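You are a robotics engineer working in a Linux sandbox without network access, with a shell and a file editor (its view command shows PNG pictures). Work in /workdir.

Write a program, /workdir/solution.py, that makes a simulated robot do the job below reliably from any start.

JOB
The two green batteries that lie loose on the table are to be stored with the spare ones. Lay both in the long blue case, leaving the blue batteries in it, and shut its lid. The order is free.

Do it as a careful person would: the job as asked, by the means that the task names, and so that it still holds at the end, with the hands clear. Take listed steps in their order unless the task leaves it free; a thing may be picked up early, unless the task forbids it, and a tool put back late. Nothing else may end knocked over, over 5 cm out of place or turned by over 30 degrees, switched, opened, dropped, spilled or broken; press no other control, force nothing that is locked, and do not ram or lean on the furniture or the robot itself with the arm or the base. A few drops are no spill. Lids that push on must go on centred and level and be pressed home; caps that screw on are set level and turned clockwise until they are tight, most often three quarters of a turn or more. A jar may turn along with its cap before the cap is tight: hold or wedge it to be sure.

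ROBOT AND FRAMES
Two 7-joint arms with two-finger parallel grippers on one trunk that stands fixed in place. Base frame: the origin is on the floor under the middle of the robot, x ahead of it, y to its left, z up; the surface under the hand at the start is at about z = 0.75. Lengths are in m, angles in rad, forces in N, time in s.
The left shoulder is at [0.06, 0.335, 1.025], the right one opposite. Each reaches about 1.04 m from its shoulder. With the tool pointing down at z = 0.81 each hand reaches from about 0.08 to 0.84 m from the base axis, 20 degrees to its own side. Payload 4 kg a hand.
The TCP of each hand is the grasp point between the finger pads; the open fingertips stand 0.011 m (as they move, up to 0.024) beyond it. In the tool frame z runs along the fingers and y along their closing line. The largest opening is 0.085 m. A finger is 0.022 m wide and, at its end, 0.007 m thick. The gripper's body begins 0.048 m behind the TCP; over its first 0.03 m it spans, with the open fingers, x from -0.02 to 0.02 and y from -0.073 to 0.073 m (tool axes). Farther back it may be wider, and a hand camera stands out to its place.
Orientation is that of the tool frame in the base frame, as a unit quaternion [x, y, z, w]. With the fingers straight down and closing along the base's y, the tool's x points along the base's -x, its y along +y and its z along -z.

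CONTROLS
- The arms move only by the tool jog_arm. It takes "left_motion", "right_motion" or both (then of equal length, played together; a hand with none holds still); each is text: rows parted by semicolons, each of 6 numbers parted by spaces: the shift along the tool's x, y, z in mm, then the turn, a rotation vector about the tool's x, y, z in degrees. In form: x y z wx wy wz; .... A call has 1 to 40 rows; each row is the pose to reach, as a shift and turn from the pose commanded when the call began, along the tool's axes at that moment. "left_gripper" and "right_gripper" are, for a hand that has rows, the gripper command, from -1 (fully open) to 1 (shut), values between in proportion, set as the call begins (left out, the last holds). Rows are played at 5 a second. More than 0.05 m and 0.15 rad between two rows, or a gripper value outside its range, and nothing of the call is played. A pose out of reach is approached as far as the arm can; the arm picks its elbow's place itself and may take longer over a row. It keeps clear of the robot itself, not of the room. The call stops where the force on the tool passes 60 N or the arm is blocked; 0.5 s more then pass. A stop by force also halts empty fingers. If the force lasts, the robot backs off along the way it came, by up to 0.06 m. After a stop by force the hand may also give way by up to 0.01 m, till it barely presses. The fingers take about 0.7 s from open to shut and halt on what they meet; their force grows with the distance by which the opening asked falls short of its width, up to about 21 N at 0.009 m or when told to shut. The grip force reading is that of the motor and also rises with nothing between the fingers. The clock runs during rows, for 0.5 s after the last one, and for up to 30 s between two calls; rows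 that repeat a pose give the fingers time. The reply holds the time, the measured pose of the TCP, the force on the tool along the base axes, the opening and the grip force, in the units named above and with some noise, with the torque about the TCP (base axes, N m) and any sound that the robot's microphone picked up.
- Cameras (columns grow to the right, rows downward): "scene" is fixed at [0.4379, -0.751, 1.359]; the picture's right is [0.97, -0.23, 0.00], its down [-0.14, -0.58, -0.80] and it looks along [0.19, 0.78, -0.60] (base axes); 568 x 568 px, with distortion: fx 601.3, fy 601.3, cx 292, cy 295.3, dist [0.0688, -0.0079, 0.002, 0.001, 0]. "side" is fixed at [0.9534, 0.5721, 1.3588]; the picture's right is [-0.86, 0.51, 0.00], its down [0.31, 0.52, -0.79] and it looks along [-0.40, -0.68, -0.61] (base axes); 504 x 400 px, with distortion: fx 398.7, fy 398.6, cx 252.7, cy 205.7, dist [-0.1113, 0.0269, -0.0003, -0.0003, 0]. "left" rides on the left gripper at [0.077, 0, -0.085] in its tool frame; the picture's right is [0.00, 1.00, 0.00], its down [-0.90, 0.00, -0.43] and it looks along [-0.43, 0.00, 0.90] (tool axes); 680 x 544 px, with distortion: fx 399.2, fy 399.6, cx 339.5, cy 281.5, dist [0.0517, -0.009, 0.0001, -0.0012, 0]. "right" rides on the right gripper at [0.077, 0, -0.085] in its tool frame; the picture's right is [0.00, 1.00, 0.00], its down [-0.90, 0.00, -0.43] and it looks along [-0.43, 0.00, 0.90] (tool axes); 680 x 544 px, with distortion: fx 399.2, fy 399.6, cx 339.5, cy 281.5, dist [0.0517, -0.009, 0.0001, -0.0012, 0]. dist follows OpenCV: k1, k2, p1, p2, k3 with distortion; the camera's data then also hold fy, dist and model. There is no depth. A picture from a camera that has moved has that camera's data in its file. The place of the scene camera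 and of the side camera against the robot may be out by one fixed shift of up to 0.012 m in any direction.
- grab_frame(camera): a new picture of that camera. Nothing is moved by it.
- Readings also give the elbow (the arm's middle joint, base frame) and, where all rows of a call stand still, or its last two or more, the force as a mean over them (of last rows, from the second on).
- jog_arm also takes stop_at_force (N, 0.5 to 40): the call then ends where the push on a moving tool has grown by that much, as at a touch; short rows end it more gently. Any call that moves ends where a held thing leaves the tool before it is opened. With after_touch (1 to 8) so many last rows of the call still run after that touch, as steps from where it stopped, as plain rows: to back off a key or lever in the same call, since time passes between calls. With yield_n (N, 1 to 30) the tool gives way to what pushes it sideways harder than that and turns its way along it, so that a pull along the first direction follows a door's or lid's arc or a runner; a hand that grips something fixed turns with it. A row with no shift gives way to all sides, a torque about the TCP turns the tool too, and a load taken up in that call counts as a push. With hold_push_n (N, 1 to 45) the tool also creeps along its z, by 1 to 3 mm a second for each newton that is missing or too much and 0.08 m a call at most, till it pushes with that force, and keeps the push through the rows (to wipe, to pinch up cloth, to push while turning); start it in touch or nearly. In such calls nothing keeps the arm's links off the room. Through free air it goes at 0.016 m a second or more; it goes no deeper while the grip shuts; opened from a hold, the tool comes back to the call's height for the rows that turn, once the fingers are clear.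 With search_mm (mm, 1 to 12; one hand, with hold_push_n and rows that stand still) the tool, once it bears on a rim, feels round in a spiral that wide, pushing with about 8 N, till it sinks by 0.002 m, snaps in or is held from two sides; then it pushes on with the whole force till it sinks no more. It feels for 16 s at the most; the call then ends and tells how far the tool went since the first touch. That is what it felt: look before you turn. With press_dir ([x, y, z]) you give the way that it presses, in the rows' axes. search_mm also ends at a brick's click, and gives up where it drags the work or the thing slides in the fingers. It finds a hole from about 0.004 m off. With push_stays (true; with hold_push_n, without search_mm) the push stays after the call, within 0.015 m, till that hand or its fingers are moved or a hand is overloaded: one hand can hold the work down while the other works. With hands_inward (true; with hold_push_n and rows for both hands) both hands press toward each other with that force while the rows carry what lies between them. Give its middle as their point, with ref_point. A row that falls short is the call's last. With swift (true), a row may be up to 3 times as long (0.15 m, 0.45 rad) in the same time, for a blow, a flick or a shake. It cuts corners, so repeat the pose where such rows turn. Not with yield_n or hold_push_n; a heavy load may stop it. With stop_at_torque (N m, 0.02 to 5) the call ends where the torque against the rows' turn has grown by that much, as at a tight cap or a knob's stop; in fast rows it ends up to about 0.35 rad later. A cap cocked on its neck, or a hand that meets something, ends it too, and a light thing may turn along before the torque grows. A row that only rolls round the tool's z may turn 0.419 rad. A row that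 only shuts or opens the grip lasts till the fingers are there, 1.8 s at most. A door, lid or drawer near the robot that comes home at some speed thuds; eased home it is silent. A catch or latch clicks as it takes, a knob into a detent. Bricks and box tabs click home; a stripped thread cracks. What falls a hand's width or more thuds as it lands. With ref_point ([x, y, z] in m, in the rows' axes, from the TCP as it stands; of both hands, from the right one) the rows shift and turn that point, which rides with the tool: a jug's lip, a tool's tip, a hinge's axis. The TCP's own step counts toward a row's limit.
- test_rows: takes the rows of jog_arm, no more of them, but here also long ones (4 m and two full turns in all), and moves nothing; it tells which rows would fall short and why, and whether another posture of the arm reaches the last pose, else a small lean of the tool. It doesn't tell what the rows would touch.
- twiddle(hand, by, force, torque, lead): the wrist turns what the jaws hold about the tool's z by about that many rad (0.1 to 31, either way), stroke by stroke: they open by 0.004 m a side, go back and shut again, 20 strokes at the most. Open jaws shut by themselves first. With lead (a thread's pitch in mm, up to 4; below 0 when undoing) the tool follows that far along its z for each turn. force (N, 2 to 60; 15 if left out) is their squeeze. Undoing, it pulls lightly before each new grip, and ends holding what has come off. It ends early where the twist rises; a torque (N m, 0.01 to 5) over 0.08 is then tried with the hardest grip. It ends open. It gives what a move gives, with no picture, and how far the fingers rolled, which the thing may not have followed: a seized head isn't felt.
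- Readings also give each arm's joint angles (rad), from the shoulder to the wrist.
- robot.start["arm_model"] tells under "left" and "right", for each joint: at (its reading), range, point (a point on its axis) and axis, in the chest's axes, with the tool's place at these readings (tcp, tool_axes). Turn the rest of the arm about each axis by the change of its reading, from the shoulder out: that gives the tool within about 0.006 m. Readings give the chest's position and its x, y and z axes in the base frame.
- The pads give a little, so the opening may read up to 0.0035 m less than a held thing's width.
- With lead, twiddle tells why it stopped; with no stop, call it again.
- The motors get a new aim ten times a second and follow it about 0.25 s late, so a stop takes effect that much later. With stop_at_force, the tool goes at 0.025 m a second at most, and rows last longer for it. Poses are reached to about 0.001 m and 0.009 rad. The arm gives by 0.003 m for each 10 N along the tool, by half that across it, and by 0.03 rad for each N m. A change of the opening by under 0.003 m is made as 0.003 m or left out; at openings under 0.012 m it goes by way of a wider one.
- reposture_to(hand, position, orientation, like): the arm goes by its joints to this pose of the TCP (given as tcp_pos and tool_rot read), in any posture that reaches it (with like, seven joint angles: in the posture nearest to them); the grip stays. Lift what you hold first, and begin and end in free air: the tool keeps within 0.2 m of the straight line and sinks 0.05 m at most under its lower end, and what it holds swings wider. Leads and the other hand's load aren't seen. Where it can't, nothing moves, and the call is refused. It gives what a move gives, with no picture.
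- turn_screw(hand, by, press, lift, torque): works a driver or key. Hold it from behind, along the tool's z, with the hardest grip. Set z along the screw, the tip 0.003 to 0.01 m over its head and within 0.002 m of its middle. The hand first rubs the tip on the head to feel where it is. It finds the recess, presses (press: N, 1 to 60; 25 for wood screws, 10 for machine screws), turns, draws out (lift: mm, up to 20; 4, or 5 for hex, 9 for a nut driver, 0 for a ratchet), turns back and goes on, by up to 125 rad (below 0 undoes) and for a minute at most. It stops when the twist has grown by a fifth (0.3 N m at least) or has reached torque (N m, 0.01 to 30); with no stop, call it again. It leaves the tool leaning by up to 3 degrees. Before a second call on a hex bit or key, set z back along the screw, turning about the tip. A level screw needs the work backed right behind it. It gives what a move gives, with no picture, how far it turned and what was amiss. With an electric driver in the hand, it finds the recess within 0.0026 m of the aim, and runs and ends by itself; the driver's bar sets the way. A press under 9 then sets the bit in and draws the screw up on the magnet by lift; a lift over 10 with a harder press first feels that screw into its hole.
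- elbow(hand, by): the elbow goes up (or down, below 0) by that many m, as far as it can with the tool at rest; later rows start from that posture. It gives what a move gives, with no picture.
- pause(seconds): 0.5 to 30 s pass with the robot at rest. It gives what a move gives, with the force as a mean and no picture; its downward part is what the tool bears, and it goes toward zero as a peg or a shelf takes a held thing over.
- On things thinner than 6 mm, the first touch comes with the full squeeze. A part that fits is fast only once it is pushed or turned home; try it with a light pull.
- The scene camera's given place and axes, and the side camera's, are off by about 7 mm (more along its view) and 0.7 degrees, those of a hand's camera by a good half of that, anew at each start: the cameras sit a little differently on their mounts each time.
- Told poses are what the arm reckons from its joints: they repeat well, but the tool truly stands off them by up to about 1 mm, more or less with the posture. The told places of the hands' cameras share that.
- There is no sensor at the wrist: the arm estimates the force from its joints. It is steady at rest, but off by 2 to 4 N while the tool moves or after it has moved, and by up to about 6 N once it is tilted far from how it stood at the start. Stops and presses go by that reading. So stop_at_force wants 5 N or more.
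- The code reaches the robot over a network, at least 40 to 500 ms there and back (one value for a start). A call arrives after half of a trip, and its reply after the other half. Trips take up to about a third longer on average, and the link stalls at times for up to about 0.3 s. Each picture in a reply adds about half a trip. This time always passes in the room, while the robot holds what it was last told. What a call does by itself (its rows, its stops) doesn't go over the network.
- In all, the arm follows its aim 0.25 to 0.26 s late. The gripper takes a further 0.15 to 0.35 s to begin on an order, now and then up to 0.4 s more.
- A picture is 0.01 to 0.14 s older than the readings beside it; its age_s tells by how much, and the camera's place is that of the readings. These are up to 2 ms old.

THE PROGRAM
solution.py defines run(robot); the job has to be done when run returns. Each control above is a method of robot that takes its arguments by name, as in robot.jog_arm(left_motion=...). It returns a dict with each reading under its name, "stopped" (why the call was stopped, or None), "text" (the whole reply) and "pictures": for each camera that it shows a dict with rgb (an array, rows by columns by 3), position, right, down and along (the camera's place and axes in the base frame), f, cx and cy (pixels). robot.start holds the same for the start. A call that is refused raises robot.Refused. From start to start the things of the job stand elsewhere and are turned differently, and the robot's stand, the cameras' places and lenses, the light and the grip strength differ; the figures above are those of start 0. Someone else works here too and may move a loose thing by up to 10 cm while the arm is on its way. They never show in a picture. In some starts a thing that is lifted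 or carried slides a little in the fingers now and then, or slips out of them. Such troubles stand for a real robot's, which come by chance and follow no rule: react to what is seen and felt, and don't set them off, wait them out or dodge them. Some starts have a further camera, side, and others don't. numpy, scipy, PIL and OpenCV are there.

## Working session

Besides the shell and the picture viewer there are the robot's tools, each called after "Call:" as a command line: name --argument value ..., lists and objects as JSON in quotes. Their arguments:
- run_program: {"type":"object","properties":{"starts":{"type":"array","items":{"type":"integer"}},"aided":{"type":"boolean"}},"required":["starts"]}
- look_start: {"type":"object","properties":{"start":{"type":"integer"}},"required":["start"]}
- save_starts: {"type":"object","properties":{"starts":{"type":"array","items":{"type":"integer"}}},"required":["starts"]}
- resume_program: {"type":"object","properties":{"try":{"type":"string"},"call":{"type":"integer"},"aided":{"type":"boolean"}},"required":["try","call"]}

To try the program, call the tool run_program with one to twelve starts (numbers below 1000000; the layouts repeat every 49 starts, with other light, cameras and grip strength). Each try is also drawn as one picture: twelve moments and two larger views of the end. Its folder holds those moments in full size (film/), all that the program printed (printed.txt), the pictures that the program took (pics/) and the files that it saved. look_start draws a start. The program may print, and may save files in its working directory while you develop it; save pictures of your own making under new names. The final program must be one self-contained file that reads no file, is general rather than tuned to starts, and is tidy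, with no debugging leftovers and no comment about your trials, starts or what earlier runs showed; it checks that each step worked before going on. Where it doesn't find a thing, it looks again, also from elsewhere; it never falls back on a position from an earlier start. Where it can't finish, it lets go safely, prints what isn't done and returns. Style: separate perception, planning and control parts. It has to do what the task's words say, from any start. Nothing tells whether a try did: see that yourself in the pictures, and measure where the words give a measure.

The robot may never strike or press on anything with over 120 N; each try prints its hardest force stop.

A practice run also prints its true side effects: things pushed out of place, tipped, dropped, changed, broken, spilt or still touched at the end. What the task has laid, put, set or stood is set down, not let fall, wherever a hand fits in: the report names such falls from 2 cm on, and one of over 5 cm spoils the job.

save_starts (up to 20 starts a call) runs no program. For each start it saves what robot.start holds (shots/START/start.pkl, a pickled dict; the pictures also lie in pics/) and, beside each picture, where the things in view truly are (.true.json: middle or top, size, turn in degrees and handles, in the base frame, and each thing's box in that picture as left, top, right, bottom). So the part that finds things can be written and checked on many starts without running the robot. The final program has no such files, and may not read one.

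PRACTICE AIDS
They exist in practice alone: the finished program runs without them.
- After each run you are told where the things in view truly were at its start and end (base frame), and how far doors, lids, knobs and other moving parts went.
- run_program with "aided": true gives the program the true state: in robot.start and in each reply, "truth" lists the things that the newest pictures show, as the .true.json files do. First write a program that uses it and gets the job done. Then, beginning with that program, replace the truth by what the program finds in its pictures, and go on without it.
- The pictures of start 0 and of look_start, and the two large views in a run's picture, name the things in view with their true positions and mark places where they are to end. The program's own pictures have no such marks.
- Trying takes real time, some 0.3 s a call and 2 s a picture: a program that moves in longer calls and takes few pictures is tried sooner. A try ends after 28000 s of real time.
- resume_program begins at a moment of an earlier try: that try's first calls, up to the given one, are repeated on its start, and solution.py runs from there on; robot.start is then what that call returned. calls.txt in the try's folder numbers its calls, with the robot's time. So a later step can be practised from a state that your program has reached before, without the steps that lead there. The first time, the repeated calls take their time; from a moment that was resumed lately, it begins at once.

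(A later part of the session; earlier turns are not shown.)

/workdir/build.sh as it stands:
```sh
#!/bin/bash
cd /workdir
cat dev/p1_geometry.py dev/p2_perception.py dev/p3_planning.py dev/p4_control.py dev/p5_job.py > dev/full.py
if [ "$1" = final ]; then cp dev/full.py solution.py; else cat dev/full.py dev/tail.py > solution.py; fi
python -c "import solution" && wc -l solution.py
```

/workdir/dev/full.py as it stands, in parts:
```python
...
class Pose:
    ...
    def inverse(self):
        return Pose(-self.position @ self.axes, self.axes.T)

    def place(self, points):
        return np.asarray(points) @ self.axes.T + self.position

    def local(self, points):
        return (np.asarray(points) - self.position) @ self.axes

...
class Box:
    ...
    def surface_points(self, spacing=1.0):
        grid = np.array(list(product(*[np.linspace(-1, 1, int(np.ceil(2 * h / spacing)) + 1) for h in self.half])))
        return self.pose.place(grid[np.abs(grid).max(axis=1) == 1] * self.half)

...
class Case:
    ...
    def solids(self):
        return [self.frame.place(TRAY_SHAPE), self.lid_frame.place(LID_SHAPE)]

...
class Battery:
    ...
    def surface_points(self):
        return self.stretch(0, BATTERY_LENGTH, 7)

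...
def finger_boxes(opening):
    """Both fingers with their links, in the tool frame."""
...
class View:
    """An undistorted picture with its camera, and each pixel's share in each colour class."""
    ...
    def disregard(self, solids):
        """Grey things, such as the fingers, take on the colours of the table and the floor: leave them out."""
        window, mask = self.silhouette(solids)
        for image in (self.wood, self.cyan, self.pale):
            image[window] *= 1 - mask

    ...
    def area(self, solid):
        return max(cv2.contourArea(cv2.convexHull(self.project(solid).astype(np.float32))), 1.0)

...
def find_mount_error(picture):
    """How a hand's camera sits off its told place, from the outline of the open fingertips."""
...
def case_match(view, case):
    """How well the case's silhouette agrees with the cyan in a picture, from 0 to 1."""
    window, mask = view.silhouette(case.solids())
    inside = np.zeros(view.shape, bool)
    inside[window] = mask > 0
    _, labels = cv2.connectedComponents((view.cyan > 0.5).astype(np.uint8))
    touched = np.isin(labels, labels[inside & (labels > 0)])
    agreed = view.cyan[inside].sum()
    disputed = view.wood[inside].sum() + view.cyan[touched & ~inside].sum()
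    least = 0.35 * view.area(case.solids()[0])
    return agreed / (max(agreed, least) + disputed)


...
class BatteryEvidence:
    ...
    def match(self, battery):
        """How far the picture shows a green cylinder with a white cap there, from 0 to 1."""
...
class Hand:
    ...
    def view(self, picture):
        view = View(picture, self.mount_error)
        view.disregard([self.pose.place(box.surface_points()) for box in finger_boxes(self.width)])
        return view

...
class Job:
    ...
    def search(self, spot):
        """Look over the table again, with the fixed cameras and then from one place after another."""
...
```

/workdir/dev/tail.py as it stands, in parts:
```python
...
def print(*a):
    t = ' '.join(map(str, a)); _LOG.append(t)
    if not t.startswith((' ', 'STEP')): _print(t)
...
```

Call:
run_program --starts '[7,8,9,10,11,12,13,14,15,16,17,18]' --aided true

```text
start 7: the program ran to its end; ended at 149 s after 77 calls; force stops 0; side effects: none; picture: runs/009_start7/film.png
truly, at the start (base frame, m): remote battery middle [0.963, -0.149, 0.757], turned 164.0 degrees; blue case top [0.806, 0.152, 0.754], turned -116.0 degrees; remote battery middle [0.695, 0.228, 0.757], turned 61.0 degrees; blue case lid middle [0.838, 0.136, 0.809], turned to 79.9 degrees (shut 0.0, open 95.0); new battery middle [0.817, 0.22, 0.761], turned -114.0 degrees; new battery middle [0.83, 0.211, 0.761], turned -117.0 degrees
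truly, at the end (base frame, m): remote battery middle [0.801, 0.136, 0.761], turned -175.0 degrees; blue case top [0.806, 0.152, 0.754], turned -116.0 degrees; remote battery middle [0.781, 0.099, 0.761], turned -26.0 degrees; blue case lid middle [0.805, 0.152, 0.775], turned to -0.0 degrees (shut 0.0, open 95.0)
truly, parts that move: blue case lid turns from 0 (shut) to 95 (open) degrees: 79.9 at the start, -0 to 79.9 on the way, -0 at the end; reverse button slides from 0 (shut) to 2 (open) mm: -0 at the start, -0 to -0 on the way, -0 at the end; pink case lid turns from 0 (shut) to 95 (open) degrees: -0 at the start, -0 to -0 on the way, -0 at the end; test button slides from 0 (shut) to 3 (open) mm: -0 at the start, -0 to -0 on the way, -0 at the end
Done.

start 8: the program ran to its end; ended at 234 s after 101 calls; force stops 0; side effects: none; picture: runs/009_start8/film.png
truly, at the start (base frame, m): remote battery middle [0.867, -0.182, 0.757], turned 125.0 degrees; blue case top [0.585, 0.159, 0.754], turned -154.0 degrees; remote battery middle [0.657, 0.263, 0.757], turned 3.0 degrees; blue case lid middle [0.601, 0.127, 0.809], turned to 79.9 degrees (shut 0.0, open 95.0); new battery middle [0.635, 0.206, 0.761], turned -152.0 degrees; new battery middle [0.64, 0.191, 0.761], turned -155.0 degrees; blue case middle [0.585, 0.159, 0.76], turned -154.0 degrees; new battery middle [0.643, 0.173, 0.761], turned 30.0 degrees; yellow duster middle [0.673, -0.742, 0.751], its own corners [[0.563, -0.649, 0.751], [0.578, -0.846, 0.752], [0.776, -0.832, 0.752], [0.761, -0.635, 0.752]], 100% lying open; notebook middle [0.78, -0.48, 0.756], turned -6.0 degrees
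truly, at the end (base frame, m): remote battery middle [0.574, 0.149, 0.761], turned 147.0 degrees; blue case top [0.585, 0.159, 0.754], turned -154.0 degrees; remote battery middle [0.534, 0.13, 0.761], turned -63.0 degrees; blue case lid middle [0.585, 0.16, 0.775], turned to -0.0 degrees (shut 0.0, open 95.0)
truly, parts that move: blue case lid turns from 0 (shut) to 95 (open) degrees: 79.9 at the start, -0 to 79.9 on the way, -0 at the end; tester cradle spring slides from 0 (shut) to 6 (open) mm: -0 at the start, -0 to -0 on the way, -0 at the end; test button slides from 0 (shut) to 3 (open) mm: -0 at the start, -0 to -0 on the way, -0 at the end; tester needle turns from -50 (shut) to 50 (open) degrees: -50 at the start, -50 to -50 on the way, -50 at the end
Done.

start 9: the program ran to its end; ended at 185 s after 81 calls; force stops 0; side effects: none; picture: runs/009_start9/film.png
truly, at the start (base frame, m): remote battery middle [0.813, -0.077, 0.757], turned -179.0 degrees; blue case top [0.563, 0.19, 0.754], turned 80.0 degrees; remote battery middle [0.776, 0.209, 0.757], turned -164.0 degrees; blue case lid middle [0.528, 0.196, 0.809], turned to 79.9 degrees (shut 0.0, open 95.0); blue case middle [0.563, 0.19, 0.76], turned 80.0 degrees; new battery middle [0.556, 0.126, 0.761], turned 79.0 degrees; new battery middle [0.571, 0.121, 0.761], turned 82.0 degrees; new battery middle [0.54, 0.135, 0.761], turned -96.0 degrees; remote control middle [0.762, 0.64, 0.763], turned -86.0 degrees
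truly, at the end (base frame, m): remote battery middle [0.565, 0.197, 0.761], turned -10.0 degrees; blue case top [0.563, 0.19, 0.754], turned 80.0 degrees; remote battery middle [0.571, 0.25, 0.761], turned -10.0 degrees; blue case lid middle [0.564, 0.19, 0.775], turned to -0.0 degrees (shut 0.0, open 95.0)
truly, parts that move: blue case lid turns from 0 (shut) to 95 (open) degrees: 79.9 at the start, -0 to 79.9 on the way, -0 at the end; test button slides from 0 (shut) to 3 (open) mm: -0 at the start, -0 to -0 on the way, -0 at the end; pink case lid turns from 0 (shut) to 95 (open) degrees: -0 at the start, -0 to -0 on the way, -0 at the end
Done.

start 10: the program ran to its end; ended at 176 s after 74 calls; force stops 0; side effects: none; picture: runs/009_start10/film.png
truly, at the start (base frame, m): remote battery middle [0.752, 0.004, 0.757], turned -65.0 degrees; blue case top [0.651, 0.041, 0.754], turned 70.0 degrees; remote battery middle [0.77, 0.155, 0.757], turned -18.0 degrees; blue case lid middle [0.617, 0.054, 0.809], turned to 79.9 degrees (shut 0.0, open 95.0); new battery middle [0.633, -0.021, 0.761], turned 69.0 degrees; new battery middle [0.647, -0.028, 0.761], turned 72.0 degrees; new battery middle [0.619, -0.009, 0.761], turned -106.0 degrees; blue case middle [0.651, 0.041, 0.76], turned 70.0 degrees
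truly, at the end (base frame, m): remote battery middle [0.676, 0.095, 0.761], turned 161.0 degrees; blue case top [0.652, 0.041, 0.754], turned 69.0 degrees; remote battery middle [0.661, 0.065, 0.761], turned 144.0 degrees; blue case lid middle [0.652, 0.04, 0.775], turned to -0.0 degrees (shut 0.0, open 95.0)
truly, parts that move: blue case lid turns from 0 (shut) to 95 (open) degrees: 79.9 at the start, -0 to 79.9 on the way, -0 at the end; pink case lid turns from 0 (shut) to 95 (open) degrees: -0 at the start, -0 to -0 on the way, -0 at the end
Done.

start 11: the program ran to its end; ended at 155 s after 77 calls; force stops 0; side effects: none; picture: runs/009_start11/film.png
truly, at the start (base frame, m): remote battery middle [0.635, -0.331, 0.757], turned -73.0 degrees; blue case top [0.761, -0.162, 0.754], turned 130.0 degrees; remote battery middle [0.786, 0.214, 0.757], turned -128.0 degrees; blue case lid middle [0.733, -0.185, 0.809], turned to 79.9 degrees (shut 0.0, open 95.0); blue case middle [0.761, -0.162, 0.76], turned 130.0 degrees; new battery middle [0.788, -0.215, 0.761], turned -46.0 degrees; new battery middle [0.805, -0.209, 0.761], turned 129.0 degrees
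truly, at the end (base frame, m): remote battery middle [0.729, -0.115, 0.761], turned -140.0 degrees; blue case top [0.761, -0.162, 0.754], turned 130.0 degrees; remote battery middle [0.768, -0.166, 0.761], turned 54.0 degrees; blue case lid middle [0.762, -0.161, 0.775], turned to -0.0 degrees (shut 0.0, open 95.0)
truly, parts that move: blue case lid turns from 0 (shut) to 95 (open) degrees: 79.9 at the start, -0 to 79.9 on the way, -0 at the end; pink case lid turns from 0 (shut) to 95 (open) degrees: -0 at the start, -0 to -0 on the way, -0 at the end; tester cradle spring slides from 0 (shut) to 6 (open) mm: -0 at the start, -0 to -0 on the way, -0 at the end; test button slides from 0 (shut) to 3 (open) mm: -0 at the start, -0 to -0 on the way, -0 at the end; tester needle turns from -50 (shut) to 50 (open) degrees: -50 at the start, -50 to -50 on the way, -50 at the end
Done.

start 12: the program ran to its end; ended at 186 s after 75 calls; force stops 0; side effects: none; picture: runs/009_start12/film.png
truly, at the start (base frame, m): remote battery middle [0.744, -0.197, 0.757], turned -39.0 degrees; blue case top [0.588, 0.099, 0.754], turned -106.0 degrees; remote battery middle [0.747, 0.183, 0.757], turned 41.0 degrees; blue case lid middle [0.623, 0.089, 0.809], turned to 79.9 degrees (shut 0.0, open 95.0); new battery middle [0.587, 0.168, 0.761], turned -104.0 degrees; new battery middle [0.601, 0.162, 0.761], turned -107.0 degrees; new battery middle [0.616, 0.151, 0.761], turned 78.0 degrees; blue case middle [0.588, 0.099, 0.76], turned -106.0 degrees
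truly, at the end (base frame, m): remote battery middle [0.584, 0.09, 0.761], turned -1.0 degrees; blue case top [0.588, 0.099, 0.754], turned -106.0 degrees; remote battery middle [0.572, 0.042, 0.761], turned -1.0 degrees; blue case lid middle [0.587, 0.099, 0.775], turned to -0.0 degrees (shut 0.0, open 95.0)
truly, parts that move: blue case lid turns from 0 (shut) to 95 (open) degrees: 79.9 at the start, -0 to 79.9 on the way, -0 at the end; pink case lid turns from 0 (shut) to 95 (open) degrees: -0 at the start, -0 to -0 on the way, -0 at the end; tester cradle spring slides from 0 (shut) to 6 (open) mm: -0 at the start, -0 to -0 on the way, -0 at the end; test button slides from 0 (shut) to 3 (open) mm: -0 at the start, -0 to -0 on the way, -0 at the end
Done.

start 13: the program ran to its end; ended at 229 s after 123 calls; force stops 0; side effects: none; picture: runs/009_start13/film.png
truly, at the start (base frame, m): remote battery middle [0.873, -0.134, 0.757], turned 85.0 degrees; blue case top [0.651, 0.122, 0.754], turned 77.0 degrees; remote battery middle [0.917, 0.164, 0.757], turned 62.0 degrees; blue case lid middle [0.616, 0.13, 0.809], turned to 79.9 degrees (shut 0.0, open 95.0); blue case middle [0.651, 0.122, 0.76], turned 77.0 degrees; new battery middle [0.626, 0.068, 0.761], turned -99.0 degrees; new battery middle [0.641, 0.059, 0.761], turned 76.0 degrees; new battery middle [0.656, 0.053, 0.761], turned 79.0 degrees; yellow duster middle [0.723, -0.742, 0.751], its own corners [[0.613, -0.649, 0.751], [0.628, -0.846, 0.752], [0.826, -0.832, 0.752], [0.811, -0.635, 0.752]], 100% lying open
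truly, at the end (base frame, m): remote battery middle [0.653, 0.137, 0.761], turned 3.0 degrees; blue case top [0.652, 0.121, 0.754], turned 77.0 degrees; remote battery middle [0.664, 0.182, 0.761], turned 167.0 degrees; blue case lid middle [0.653, 0.121, 0.775], turned to -0.0 degrees (shut 0.0, open 95.0)
truly, parts that move: blue case lid turns from 0 (shut) to 95 (open) degrees: 79.9 at the start, -0 to 79.9 on the way, -0 at the end; pink case lid turns from 0 (shut) to 95 (open) degrees: -0 at the start, -0 to -0 on the way, -0 at the end; clear case lid turns from 0 (shut) to 95 (open) degrees: -0 at the start, -0 to -0 on the way, -0 at the end; test button slides from 0 (shut) to 3 (open) mm: -0 at the start, -0 to -0 on the way, -0 at the end; tester cradle spring slides from 0 (shut) to 6 (open) mm: -0 at the start, -0 to -0 on the way, -0 at the end
Done.

start 14: the program ran to its end; ended at 148 s after 75 calls; force stops 0; side effects: none; picture: runs/009_start14/film.png
truly, at the start (base frame, m): remote battery middle [0.831, -0.139, 0.757], turned -149.0 degrees; blue case top [0.671, 0.043, 0.754], turned -64.0 degrees; remote battery middle [0.817, 0.088, 0.757], turned -64.0 degrees; blue case lid middle [0.703, 0.059, 0.809], turned to 79.9 degrees (shut 0.0, open 95.0); new battery middle [0.624, 0.093, 0.761], turned -62.0 degrees; new battery middle [0.639, 0.098, 0.761], turned -65.0 degrees; new battery middle [0.657, 0.101, 0.761], turned 120.0 degrees; blue case middle [0.671, 0.043, 0.76], turned -64.0 degrees
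truly, at the end (base frame, m): remote battery middle [0.699, -0.012, 0.761], turned -153.0 degrees; blue case top [0.671, 0.043, 0.754], turned -64.0 degrees; remote battery middle [0.679, 0.027, 0.761], turned 27.0 degrees; blue case lid middle [0.67, 0.042, 0.775], turned to -0.0 degrees (shut 0.0, open 95.0)
truly, parts that move: blue case lid turns from 0 (shut) to 95 (open) degrees: 79.9 at the start, -0 to 79.9 on the way, -0 at the end; tester cradle spring slides from 0 (shut) to 6 (open) mm: -0 at the start, -0 to -0 on the way, -0 at the end; test button slides from 0 (shut) to 3 (open) mm: -0 at the start, -0 to -0 on the way, -0 at the end; pink case lid turns from 0 (shut) to 95 (open) degrees: -0 at the start, -0 to -0 on the way, -0 at the end
Done.

start 15: the program ran to its end; ended at 171 s after 89 calls; force stops 0; side effects: none; picture: runs/009_start15/film.png
truly, at the start (base frame, m): remote battery middle [0.711, -0.051, 0.757], turned 165.0 degrees; blue case top [0.879, 0.226, 0.754], turned 30.0 degrees; remote battery middle [0.55, 0.33, 0.757], turned 52.0 degrees; blue case lid middle [0.861, 0.257, 0.809], turned to 79.9 degrees (shut 0.0, open 95.0); yellow duster middle [0.673, -0.692, 0.751], its own corners [[0.563, -0.599, 0.751], [0.578, -0.796, 0.752], [0.776, -0.782, 0.752], [0.761, -0.585, 0.752]], 100% lying open
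truly, at the end (base frame, m): remote battery middle [0.95, 0.254, 0.761], turned -94.0 degrees; blue case top [0.88, 0.225, 0.754], turned 30.0 degrees; remote battery middle [0.891, 0.232, 0.761], turned 119.0 degrees; blue case lid middle [0.88, 0.225, 0.775], turned to -0.0 degrees (shut 0.0, open 95.0)
truly, parts that move: blue case lid turns from 0 (shut) to 95 (open) degrees: 79.9 at the start, -0 to 91.3 on the way, -0 at the end; pink case lid turns from 0 (shut) to 95 (open) degrees: -0 at the start, -0 to -0 on the way, -0 at the end; clear case lid turns from 0 (shut) to 95 (open) degrees: -0 at the start, -0 to -0 on the way, -0 at the end; tester cradle spring slides from 0 (shut) to 6 (open) mm: -0 at the start, -0 to -0 on the way, -0 at the end; test button slides from 0 (shut) to 3 (open) mm: -0 at the start, -0 to -0 on the way, -0 at the end
Done.

start 16: the program ran to its end; ended at 159 s after 73 calls; force stops 0; side effects: none; picture: runs/009_start16/film.png
truly, at the start (base frame, m): remote battery middle [0.643, -0.163, 0.757], turned 10.0 degrees; blue case top [0.797, 0.113, 0.754], turned 178.0 degrees; remote battery middle [0.642, -0.047, 0.757], turned 161.0 degrees; blue case lid middle [0.796, 0.077, 0.809], turned to 79.9 degrees (shut 0.0, open 95.0); blue case middle [0.797, 0.113, 0.76], turned 178.0 degrees; new battery middle [0.864, 0.131, 0.761], turned -180.0 degrees; new battery middle [0.861, 0.115, 0.761], turned 177.0 degrees; new battery middle [0.855, 0.098, 0.761], turned 2.0 degrees
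truly, at the end (base frame, m): remote battery middle [0.736, 0.116, 0.761], turned -92.0 degrees; blue case top [0.797, 0.113, 0.754], turned 178.0 degrees; remote battery middle [0.783, 0.114, 0.761], turned 88.0 degrees; blue case lid middle [0.797, 0.114, 0.775], turned to -0.0 degrees (shut 0.0, open 95.0)
truly, parts that move: blue case lid turns from 0 (shut) to 95 (open) degrees: 79.9 at the start, -0 to 79.9 on the way, -0 at the end; pink case lid turns from 0 (shut) to 95 (open) degrees: -0 at the start, -0 to -0 on the way, -0 at the end; tester cradle spring slides from 0 (shut) to 6 (open) mm: -0 at the start, -0 to -0 on the way, -0 at the end; test button slides from 0 (shut) to 3 (open) mm: -0 at the start, -0 to -0 on the way, -0 at the end
Done.

start 17: the program ran to its end; ended at 183 s after 73 calls; force stops 0; side effects: none; picture: runs/009_start17/film.png
truly, at the start (base frame, m): remote battery middle [0.868, -0.178, 0.757], turned 56.0 degrees; blue case top [0.67, -0.171, 0.754], turned -97.0 degrees; remote battery middle [0.787, -0.005, 0.757], turned -91.0 degrees; blue case lid middle [0.706, -0.175, 0.809], turned to 79.9 degrees (shut 0.0, open 95.0); blue case middle [0.67, -0.171, 0.76], turned -97.0 degrees; new battery middle [0.658, -0.103, 0.761], turned -95.0 degrees; new battery middle [0.673, -0.107, 0.761], turned -98.0 degrees; new battery middle [0.69, -0.115, 0.761], turned 87.0 degrees
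truly, at the end (base frame, m): remote battery middle [0.665, -0.234, 0.761], turned -37.0 degrees; blue case top [0.67, -0.171, 0.754], turned -97.0 degrees; remote battery middle [0.671, -0.179, 0.761], turned 144.0 degrees; blue case lid middle [0.669, -0.171, 0.775], turned to -0.0 degrees (shut 0.0, open 95.0)
truly, parts that move: blue case lid turns from 0 (shut) to 95 (open) degrees: 79.9 at the start, -0 to 79.9 on the way, -0 at the end; pink case lid turns from 0 (shut) to 95 (open) degrees: -0 at the start, -0 to -0 on the way, -0 at the end
Done.

start 18: the program ran to its end; ended at 158 s after 77 calls; force stops 0; side effects: none; picture: runs/009_start18/film.png
truly, at the start (base frame, m): remote battery middle [0.668, -0.276, 0.757], turned -177.0 degrees; blue case top [0.722, 0.072, 0.754], turned -159.0 degrees; remote battery middle [0.748, 0.189, 0.757], turned -59.0 degrees; blue case lid middle [0.735, 0.038, 0.809], turned to 79.9 degrees (shut 0.0, open 95.0); blue case middle [0.722, 0.072, 0.76], turned -159.0 degrees; new battery middle [0.776, 0.115, 0.761], turned -157.0 degrees; new battery middle [0.78, 0.099, 0.761], turned -160.0 degrees; new battery middle [0.781, 0.081, 0.761], turned 25.0 degrees
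truly, at the end (base frame, m): remote battery middle [0.712, 0.068, 0.761], turned 126.0 degrees; blue case top [0.722, 0.072, 0.754], turned -159.0 degrees; remote battery middle [0.668, 0.049, 0.761], turned -69.0 degrees; blue case lid middle [0.722, 0.073, 0.775], turned to -0.0 degrees (shut 0.0, open 95.0)
truly, parts that move: blue case lid turns from 0 (shut) to 95 (open) degrees: 79.9 at the start, -0 to 79.9 on the way, -0 at the end; pink case lid turns from 0 (shut) to 95 (open) degrees: -0 at the start, -0 to -0 on the way, -0 at the end; reverse button slides from 0 (shut) to 2 (open) mm: -0 at the start, -0 to -0 on the way, -0 at the end; forward button slides from 0 (shut) to 2 (open) mm: -0 at the start, -0 to -0 on the way, -0 at the end; tester cradle spring slides from 0 (shut) to 6 (open) mm: -0 at the start, -0 to -0 on the way, -0 at the end
Done.
```

```bash
cd /workdir && cat > ana.py <<'EOF'
import re,sys,glob,numpy as np,os
def parse(run):
    f=run+'/log.txt' if os.path.exists(run+'/log.txt') else run+'/printed.txt'
    return open(f).read().split('\n')
E={'bat':[], 'held':[], 'case':[], 'stored':[]}
for run in sorted(sum([glob.glob(a) for a in sys.argv[1:]],[])):
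    L=parse(run); T=None; prev=None; notes=[]; lastcase=None; table=[]
    for ln,l in enumerate(L):
        m=re.match(r'\s+#(\d+) shot (\d+) (\w+) (.*)',l)
        if m:
            things=[(n,np.array(eval(p)),float(y)) for n,p,y in re.findall(r'(remote|blue c)(\[[^\]]*\])y(-?[\d.]+)',m.group(4))]
            B=[(p,y) for n,p,y in things if n=='remote']
            lid=[(p,y) for n,p,y in things if n=='blue c' and p[2]>0.77]; C=[(p,y) for n,p,y in things if n=='blue c' and abs(p[2]-0.76)<0.003]
            if C and lastcase is not None and np.linalg.norm(C[0][0]-lastcase)>0.0025: notes.append(f'#{m.group(1)} CASE moved {(C[0][0]-lastcase).round(3)}')
            if C: lastcase=C[0][0]
            if prev and len(prev)==len(B)==2:
                for a,b in zip(prev,B):
                    if a[0][2]<0.765 and b[0][2]<0.765 and np.linalg.norm(a[0]-b[0])>0.004: notes.append(f'#{m.group(1)} battery moved {a[0]} y{a[1]} -> {b[0]} y{b[1]}')
            prev=B; shot=m.group(2); call=m.group(1)
            T=True
        elif T and l.startswith(' find_batteries'):
            for p,y,mm in re.findall(r"\[([^\[\]']*)\] y(-?\d+) m([\d.]+)",l):
                p=np.array(p.split(),float)
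                if not B: continue
                b=min(B,key=lambda b:np.linalg.norm(b[0]-p)); ax=np.array([np.cos(np.radians(b[1])),np.sin(np.radians(b[1])),0]); d=(p-b[0])*1000
                if np.linalg.norm(d)>30:
                    if float(mm)>0.55: notes.append(f'#{call} shot {shot} false battery {p} m{mm}')
                    continue
                e=(d@ax,np.cross(ax,d)[2],(float(y)-b[1]+180)%360-180,float(mm))
                E['stored' if p[2]>0.76 else 'bat'].append(e)
                if float(mm)>0.55 and (np.hypot(*e[:2])>4.5 or abs(e[2])>8): notes.append(f'#{call} shot {shot} battery err {np.round(e,1)}')
        elif T and l.startswith(' find_held'):
            m=re.search(r'm([\d.]+) world \[([^\]]*)\] y(-?\d+)',l); p=np.array(m.group(2).split(),float)
            if not B: continue
            b=min(B,key=lambda b:np.linalg.norm(b[0]-p)); ax=np.array([np.cos(np.radians(b[1])),np.sin(np.radians(b[1])),0]); d=(p-b[0])*1000
            e=(d@ax,np.cross(ax,d)[2],d[2],(float(m.group(3))-b[1]+180)%360-180,float(m.group(1))); E['held'].append(e)
            if np.linalg.norm(e[:3])>3.5 or abs(e[3])>8 or e[4]<0.4: notes.append(f'#{call} shot {shot} held err {np.round(e,1)}')
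        elif T and l.startswith(' note_case') and C and lid:
            m=re.search(r'([\d.]+) (-?[\d.]+) y(-?[\d.]+) lid (-?[\d.]+) m([\d.]+)',l); x,y,yaw,la,mm=map(float,m.groups())
            ax=np.array([np.cos(np.radians(yaw)),np.sin(np.radians(yaw)),0]); d=(np.array([x,y,0.76])-C[0][0])*1000
            e=(d@ax,np.cross(ax,d)[2],(yaw-C[0][1]+180)%360-180,la-lid[0][1],mm); E['case'].append(e)
            if np.hypot(*e[:2])>3 or abs(e[2])>1.5 or abs(e[3])>2.5 or mm<0.9: notes.append(f'#{call} shot {shot} case err {np.round(e,2)}')
        if re.search('Trying|REFUSED|thud|Traceback|stopped|force|reach\'',l) or re.search(r'\] [a-zA-Z]{3}.* $',l) and ' q[' in l: notes.append(l.strip()[:170])
    if notes: print(run,*notes,sep='\n   ')
np.set_printoptions(suppress=True,precision=2)
for k,v in E.items():
    if v: v=np.array(v); print(k,len(v),'mean',v.mean(0),'sd',v.std(0),'max',np.abs(v).max(0),'min',v[:,-1].min())
EOF
python ana.py 'runs/008*' 'runs/009*'
```

```text
runs/008_start1
   #48 shot 10 held err [ 2.1  0.3 -0.8  0.   0.1]
runs/008_start3
   #9 shot 1 battery err [-1.3  7.5  2.   1. ]
   #19 reposture_to REFUSED it found no way there; nothing moved
   #22 shot 4 held err [-2.6  0.7  2.4  0.   0.6]
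   #25 shot 5 held err [-3.5  0.5  2.8  0.   0.6]
   #77 reposture_to REFUSED it found no way there; nothing moved
   #83 shot 17 held err [ 3.5 -0.5  0.9  0.   0.6]
runs/008_start4
   #55 shot 10 held err [-0.7 -0.5  4.6  0.   0.7]
   #109 shot 22 held err [2.6 1.7 1.8 1.  0.8]
   #120 battery moved [0.911 0.038 0.761] y-161.0 -> [0.919 0.016 0.761] y-160.0
   #122 reposture_to REFUSED it found no way there; nothing moved
runs/008_start6
   #17 shot 3 held err [-0.   0.8 -0.2  0.   0.2]
   #19 reposture_to REFUSED it found no way there; nothing moved
   #25 shot 5 held err [0.4 0.6 0.  0.  0.2]
runs/009_start10
   #19 reposture_to REFUSED it found no way there; nothing moved
   #25 shot 5 held err [-1.2  0.4 -0.7 -1.   0.4]
runs/009_start11
   #53 shot 11 held err [ 1.7 -1.6 -1.7  0.   0.1]
runs/009_start12
   #21 shot 4 held err [0.7 0.  0.2 0.  0.4]
runs/009_start14
   #38 shot 7 battery err [ -17.6    0.5 -180.     1. ]
runs/009_start15
   #38 shot 8 held err [ 0.2 -0.4  0.9  1.   0.3]
   #64 shot 14 case err [ 3.18  0.71 -0.1   0.6   0.99]
   #67 shot 15 case err [ 0.95  0.26 -0.4   0.6   0.76]
runs/009_start16
   #24 shot 5 held err [0.5 0.8 5.1 1.  1. ]
   #48 shot 10 held err [ 0.8 -1.4  3.9  1.   1. ]
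   #51 shot 11 held err [ 0.2 -0.4  4.5  1.   1. ]
runs/009_start17
   #21 shot 4 held err [0.3 0.6 0.1 0.  0.4]
   #24 shot 5 case err [-0.5   1.55 -0.1  -1.    0.75]
runs/009_start8
   #5 shot 0 case err [-0.67  3.58  0.5  -2.2   0.99]
   #45 shot 9 case err [ 0.62  3.49  0.5  -2.2   0.97]
   #56 shot 11 case err [-0.13  3.53  0.7  -2.2   0.99]
   #74 shot 15 case err [ 0.07  3.44  1.   -2.2   0.98]
   #77 shot 16 case err [-0.71  3.04  0.7  -2.2   0.95]
   #91 shot 18 case err [ 0.46  3.58  0.7  -2.2   0.97]
   #94 shot 19 case err [ 0.99  3.53  0.7  -2.2   0.97]
runs/009_start9
   #52 shot 10 held err [ 0.9 -0.2  0.3  0.   0.2]
bat 110 mean [ 0.54 -0.06  0.17  0.98] sd [1.06 1.08 0.94 0.04] max [3.58 7.53 3.   1.  ] min 0.79
held 123 mean [ 0.29 -0.04  0.6   0.15  0.71] sd [1.26 0.66 1.19 0.72 0.21] max [3.52 2.08 5.1  4.   1.  ] min 0.1
case 171 mean [-0.04  0.46  0.11 -0.44  0.98] sd [0.91 1.08 0.42 0.79 0.03] max [3.18 3.58 1.   2.2  1.  ] min 0.75
stored 56 mean [ 0.32 -0.04 -2.98  1.  ] sd [ 2.66  0.75 23.88  0.01] max [ 17.57   2.01 180.     1.  ] min 0.93
```

```bash
cd /workdir && cat > t_cls.py <<'EOF'
import pickle,sys,numpy as np,cv2
sys.path.insert(0,'dev')
import full as F
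def load(run,i):
    S=pickle.load(open(run+'/shots.pkl','rb')); st=pickle.load(open(run+'/start.pkl','rb'))
    cam,pic,tr,w=S[i]
    if cam not in ('left','right'): return F.View(pic),None,tr,w
    v=F.View(pic,F.find_mount_error(st['pictures'][cam])[0])
    tool=F.Pose(np.array(pic['position']),np.column_stack([pic['right'],pic['down'],pic['along']]))@F.Pose(F.CAMERA_POSITION,F.CAMERA_AXES).inverse()
    v.disregard([tool.place(b.surface_points()) for b in F.finger_boxes(w)])
    return v,tool,tr,w
if __name__=='__main__':
    rows=[]
    for a in sys.argv[1:]:
        run,i=a.split(':'); v=load('runs/'+run,int(i))[0]
        im=(255*(v.rgb/255.)**0.75).astype(np.uint8)
        c=(v.wood[...,None]*[160,110,40]+v.cyan[...,None]*[0,220,220]+v.green[...,None]*[0,255,0]+v.blue[...,None]*[0,0,255]+v.pale[...,None]*[230,230,230]).clip(0,255).astype(np.uint8)
        r=np.hstack([cv2.resize(im,(425,340),interpolation=cv2.INTER_AREA),cv2.resize(c,(425,340),interpolation=cv2.INTER_AREA)]); cv2.putText(r,a,(5,20),0,0.6,(255,0,0),2); rows.append(r)
    if len(rows)%2: rows.append(rows[0]*0)
    cv2.imwrite('pics/m.png',np.vstack([np.hstack(rows[i:i+2]) for i in range(0,len(rows),2)])[...,::-1])
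EOF
python t_cls.py 008_start3:1 009_start14:7 008_start1:10 009_start11:11 009_start15:15 009_start17:5 009_start8:0 009_start16:5
```

```text
(no output)
```

View /workdir/pics/m.png

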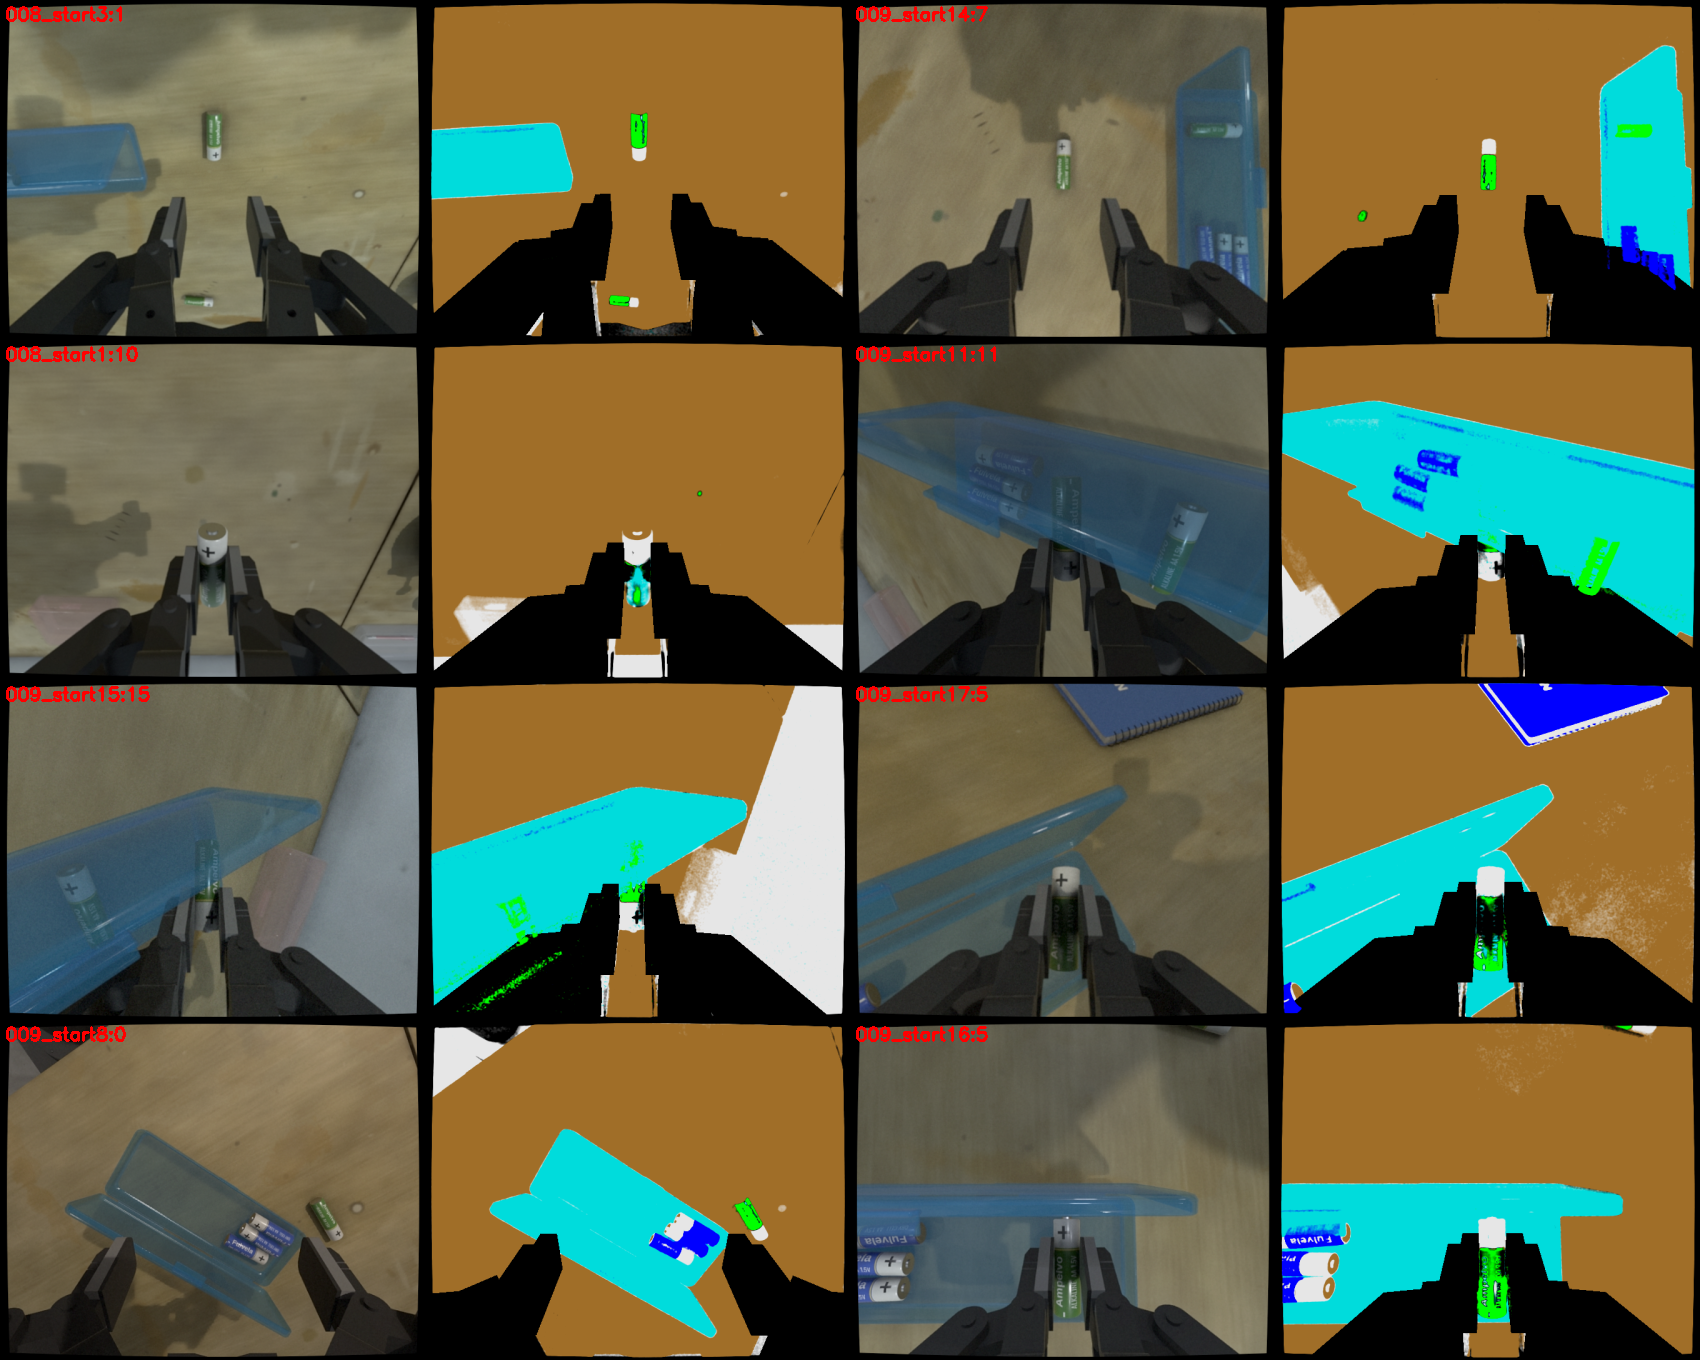

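```bash
cd /workdir && cat > ana2.py <<'EOF'
import pickle,sys,glob,numpy as np
sys.path.insert(0,'dev')
import full as F
for run in sorted(sum([glob.glob(a) for a in sys.argv[1:]],[])):
    S=pickle.load(open(run+'/shots.pkl','rb')); st=pickle.load(open(run+'/start.pkl','rb'))
    if not st.get('truth'): continue
    B0=[np.array(x['centre']) for x in st['truth'] if x['name']=='remote battery']
    out=[]; last=None
    for i,(cam,pic,tr,w) in enumerate(S):
        B=[np.array(x['centre']) for x in tr if x['name']=='remote battery']
        if i==0 and max(np.linalg.norm(a-b) for a,b in zip(B0,B))>0.003: out.append(f'moved early {B0} {B}')
        if cam not in('left','right'): continue
        tool=F.Pose(np.array(pic['position']),np.column_stack([pic['right'],pic['down'],pic['along']]))@F.Pose(F.CAMERA_POSITION,F.CAMERA_AXES).inverse()
        H=[tool.local(b)*1000 for b in B if b[2]>0.775 and np.linalg.norm(tool.local(b))<0.06]
        if H:
            if last is not None and np.linalg.norm(H[0]-last)>1.8: out.append(f'slide at shot {i}: {last.round(1)} -> {H[0].round(1)}')
            last=H[0]
        else: last=None
    print(run,'trip',[ (k,v) for k,v in st.items() if 'trip' in k], len(st['pictures']),*out)
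EOF
python ana2.py 'runs/008*' 'runs/009*'; python - <<'EOF'
p='/workdir/dev/p2_perception.py'; s=open(p).read()
s=s.replace("least = 0.35 * view.area(case.solids()[0])","least = min(0.35 * view.area(case.solids()[0]), 0.05 * inside.size)")
open(p,'w').write(s)
EOF
./build.sh
```

```text
runs/008_start0 trip [] 4
runs/008_start1 trip [] 4
runs/008_start3 trip [] 4
runs/008_start4 trip [] 4 slide at shot 22: [-7.2  0.  21.9] -> [-8.4 -0.6 23.3]
runs/008_start5 trip [] 4
runs/008_start6 trip [] 4
runs/009_start10 trip [] 4
runs/009_start11 trip [] 4
runs/009_start12 trip [] 4
runs/009_start13 trip [] 4
runs/009_start14 trip [] 4
runs/009_start15 trip [] 4 slide at shot 14: [ 7.1  0.1 30.4] -> [ 5.6 -1.1 30.5]
runs/009_start16 trip [] 4 slide at shot 4: [-7.5 -0.6 21. ] -> [-7.   0.7 23.6] slide at shot 5: [-7.   0.7 23.6] -> [-7.9  1.2 25.3] slide at shot 10: [-1.7  0.2 22.1] -> [-1.1  1.8 24.6]
runs/009_start17 trip [] 4 slide at shot 10: [-5.7  0.1 20.8] -> [-7.  -0.3 22.6]
runs/009_start18 trip [] 4 slide at shot 10: [-2.4 -1.1 20.5] -> [-3.3  0.5 20.6]
runs/009_start7 trip [] 4
runs/009_start8 trip [] 4 slide at shot 15: [-7.   0.2 20. ] -> [-9.4 -0.4 20.9]
runs/009_start9 trip [] 4
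1433 solution.py
```

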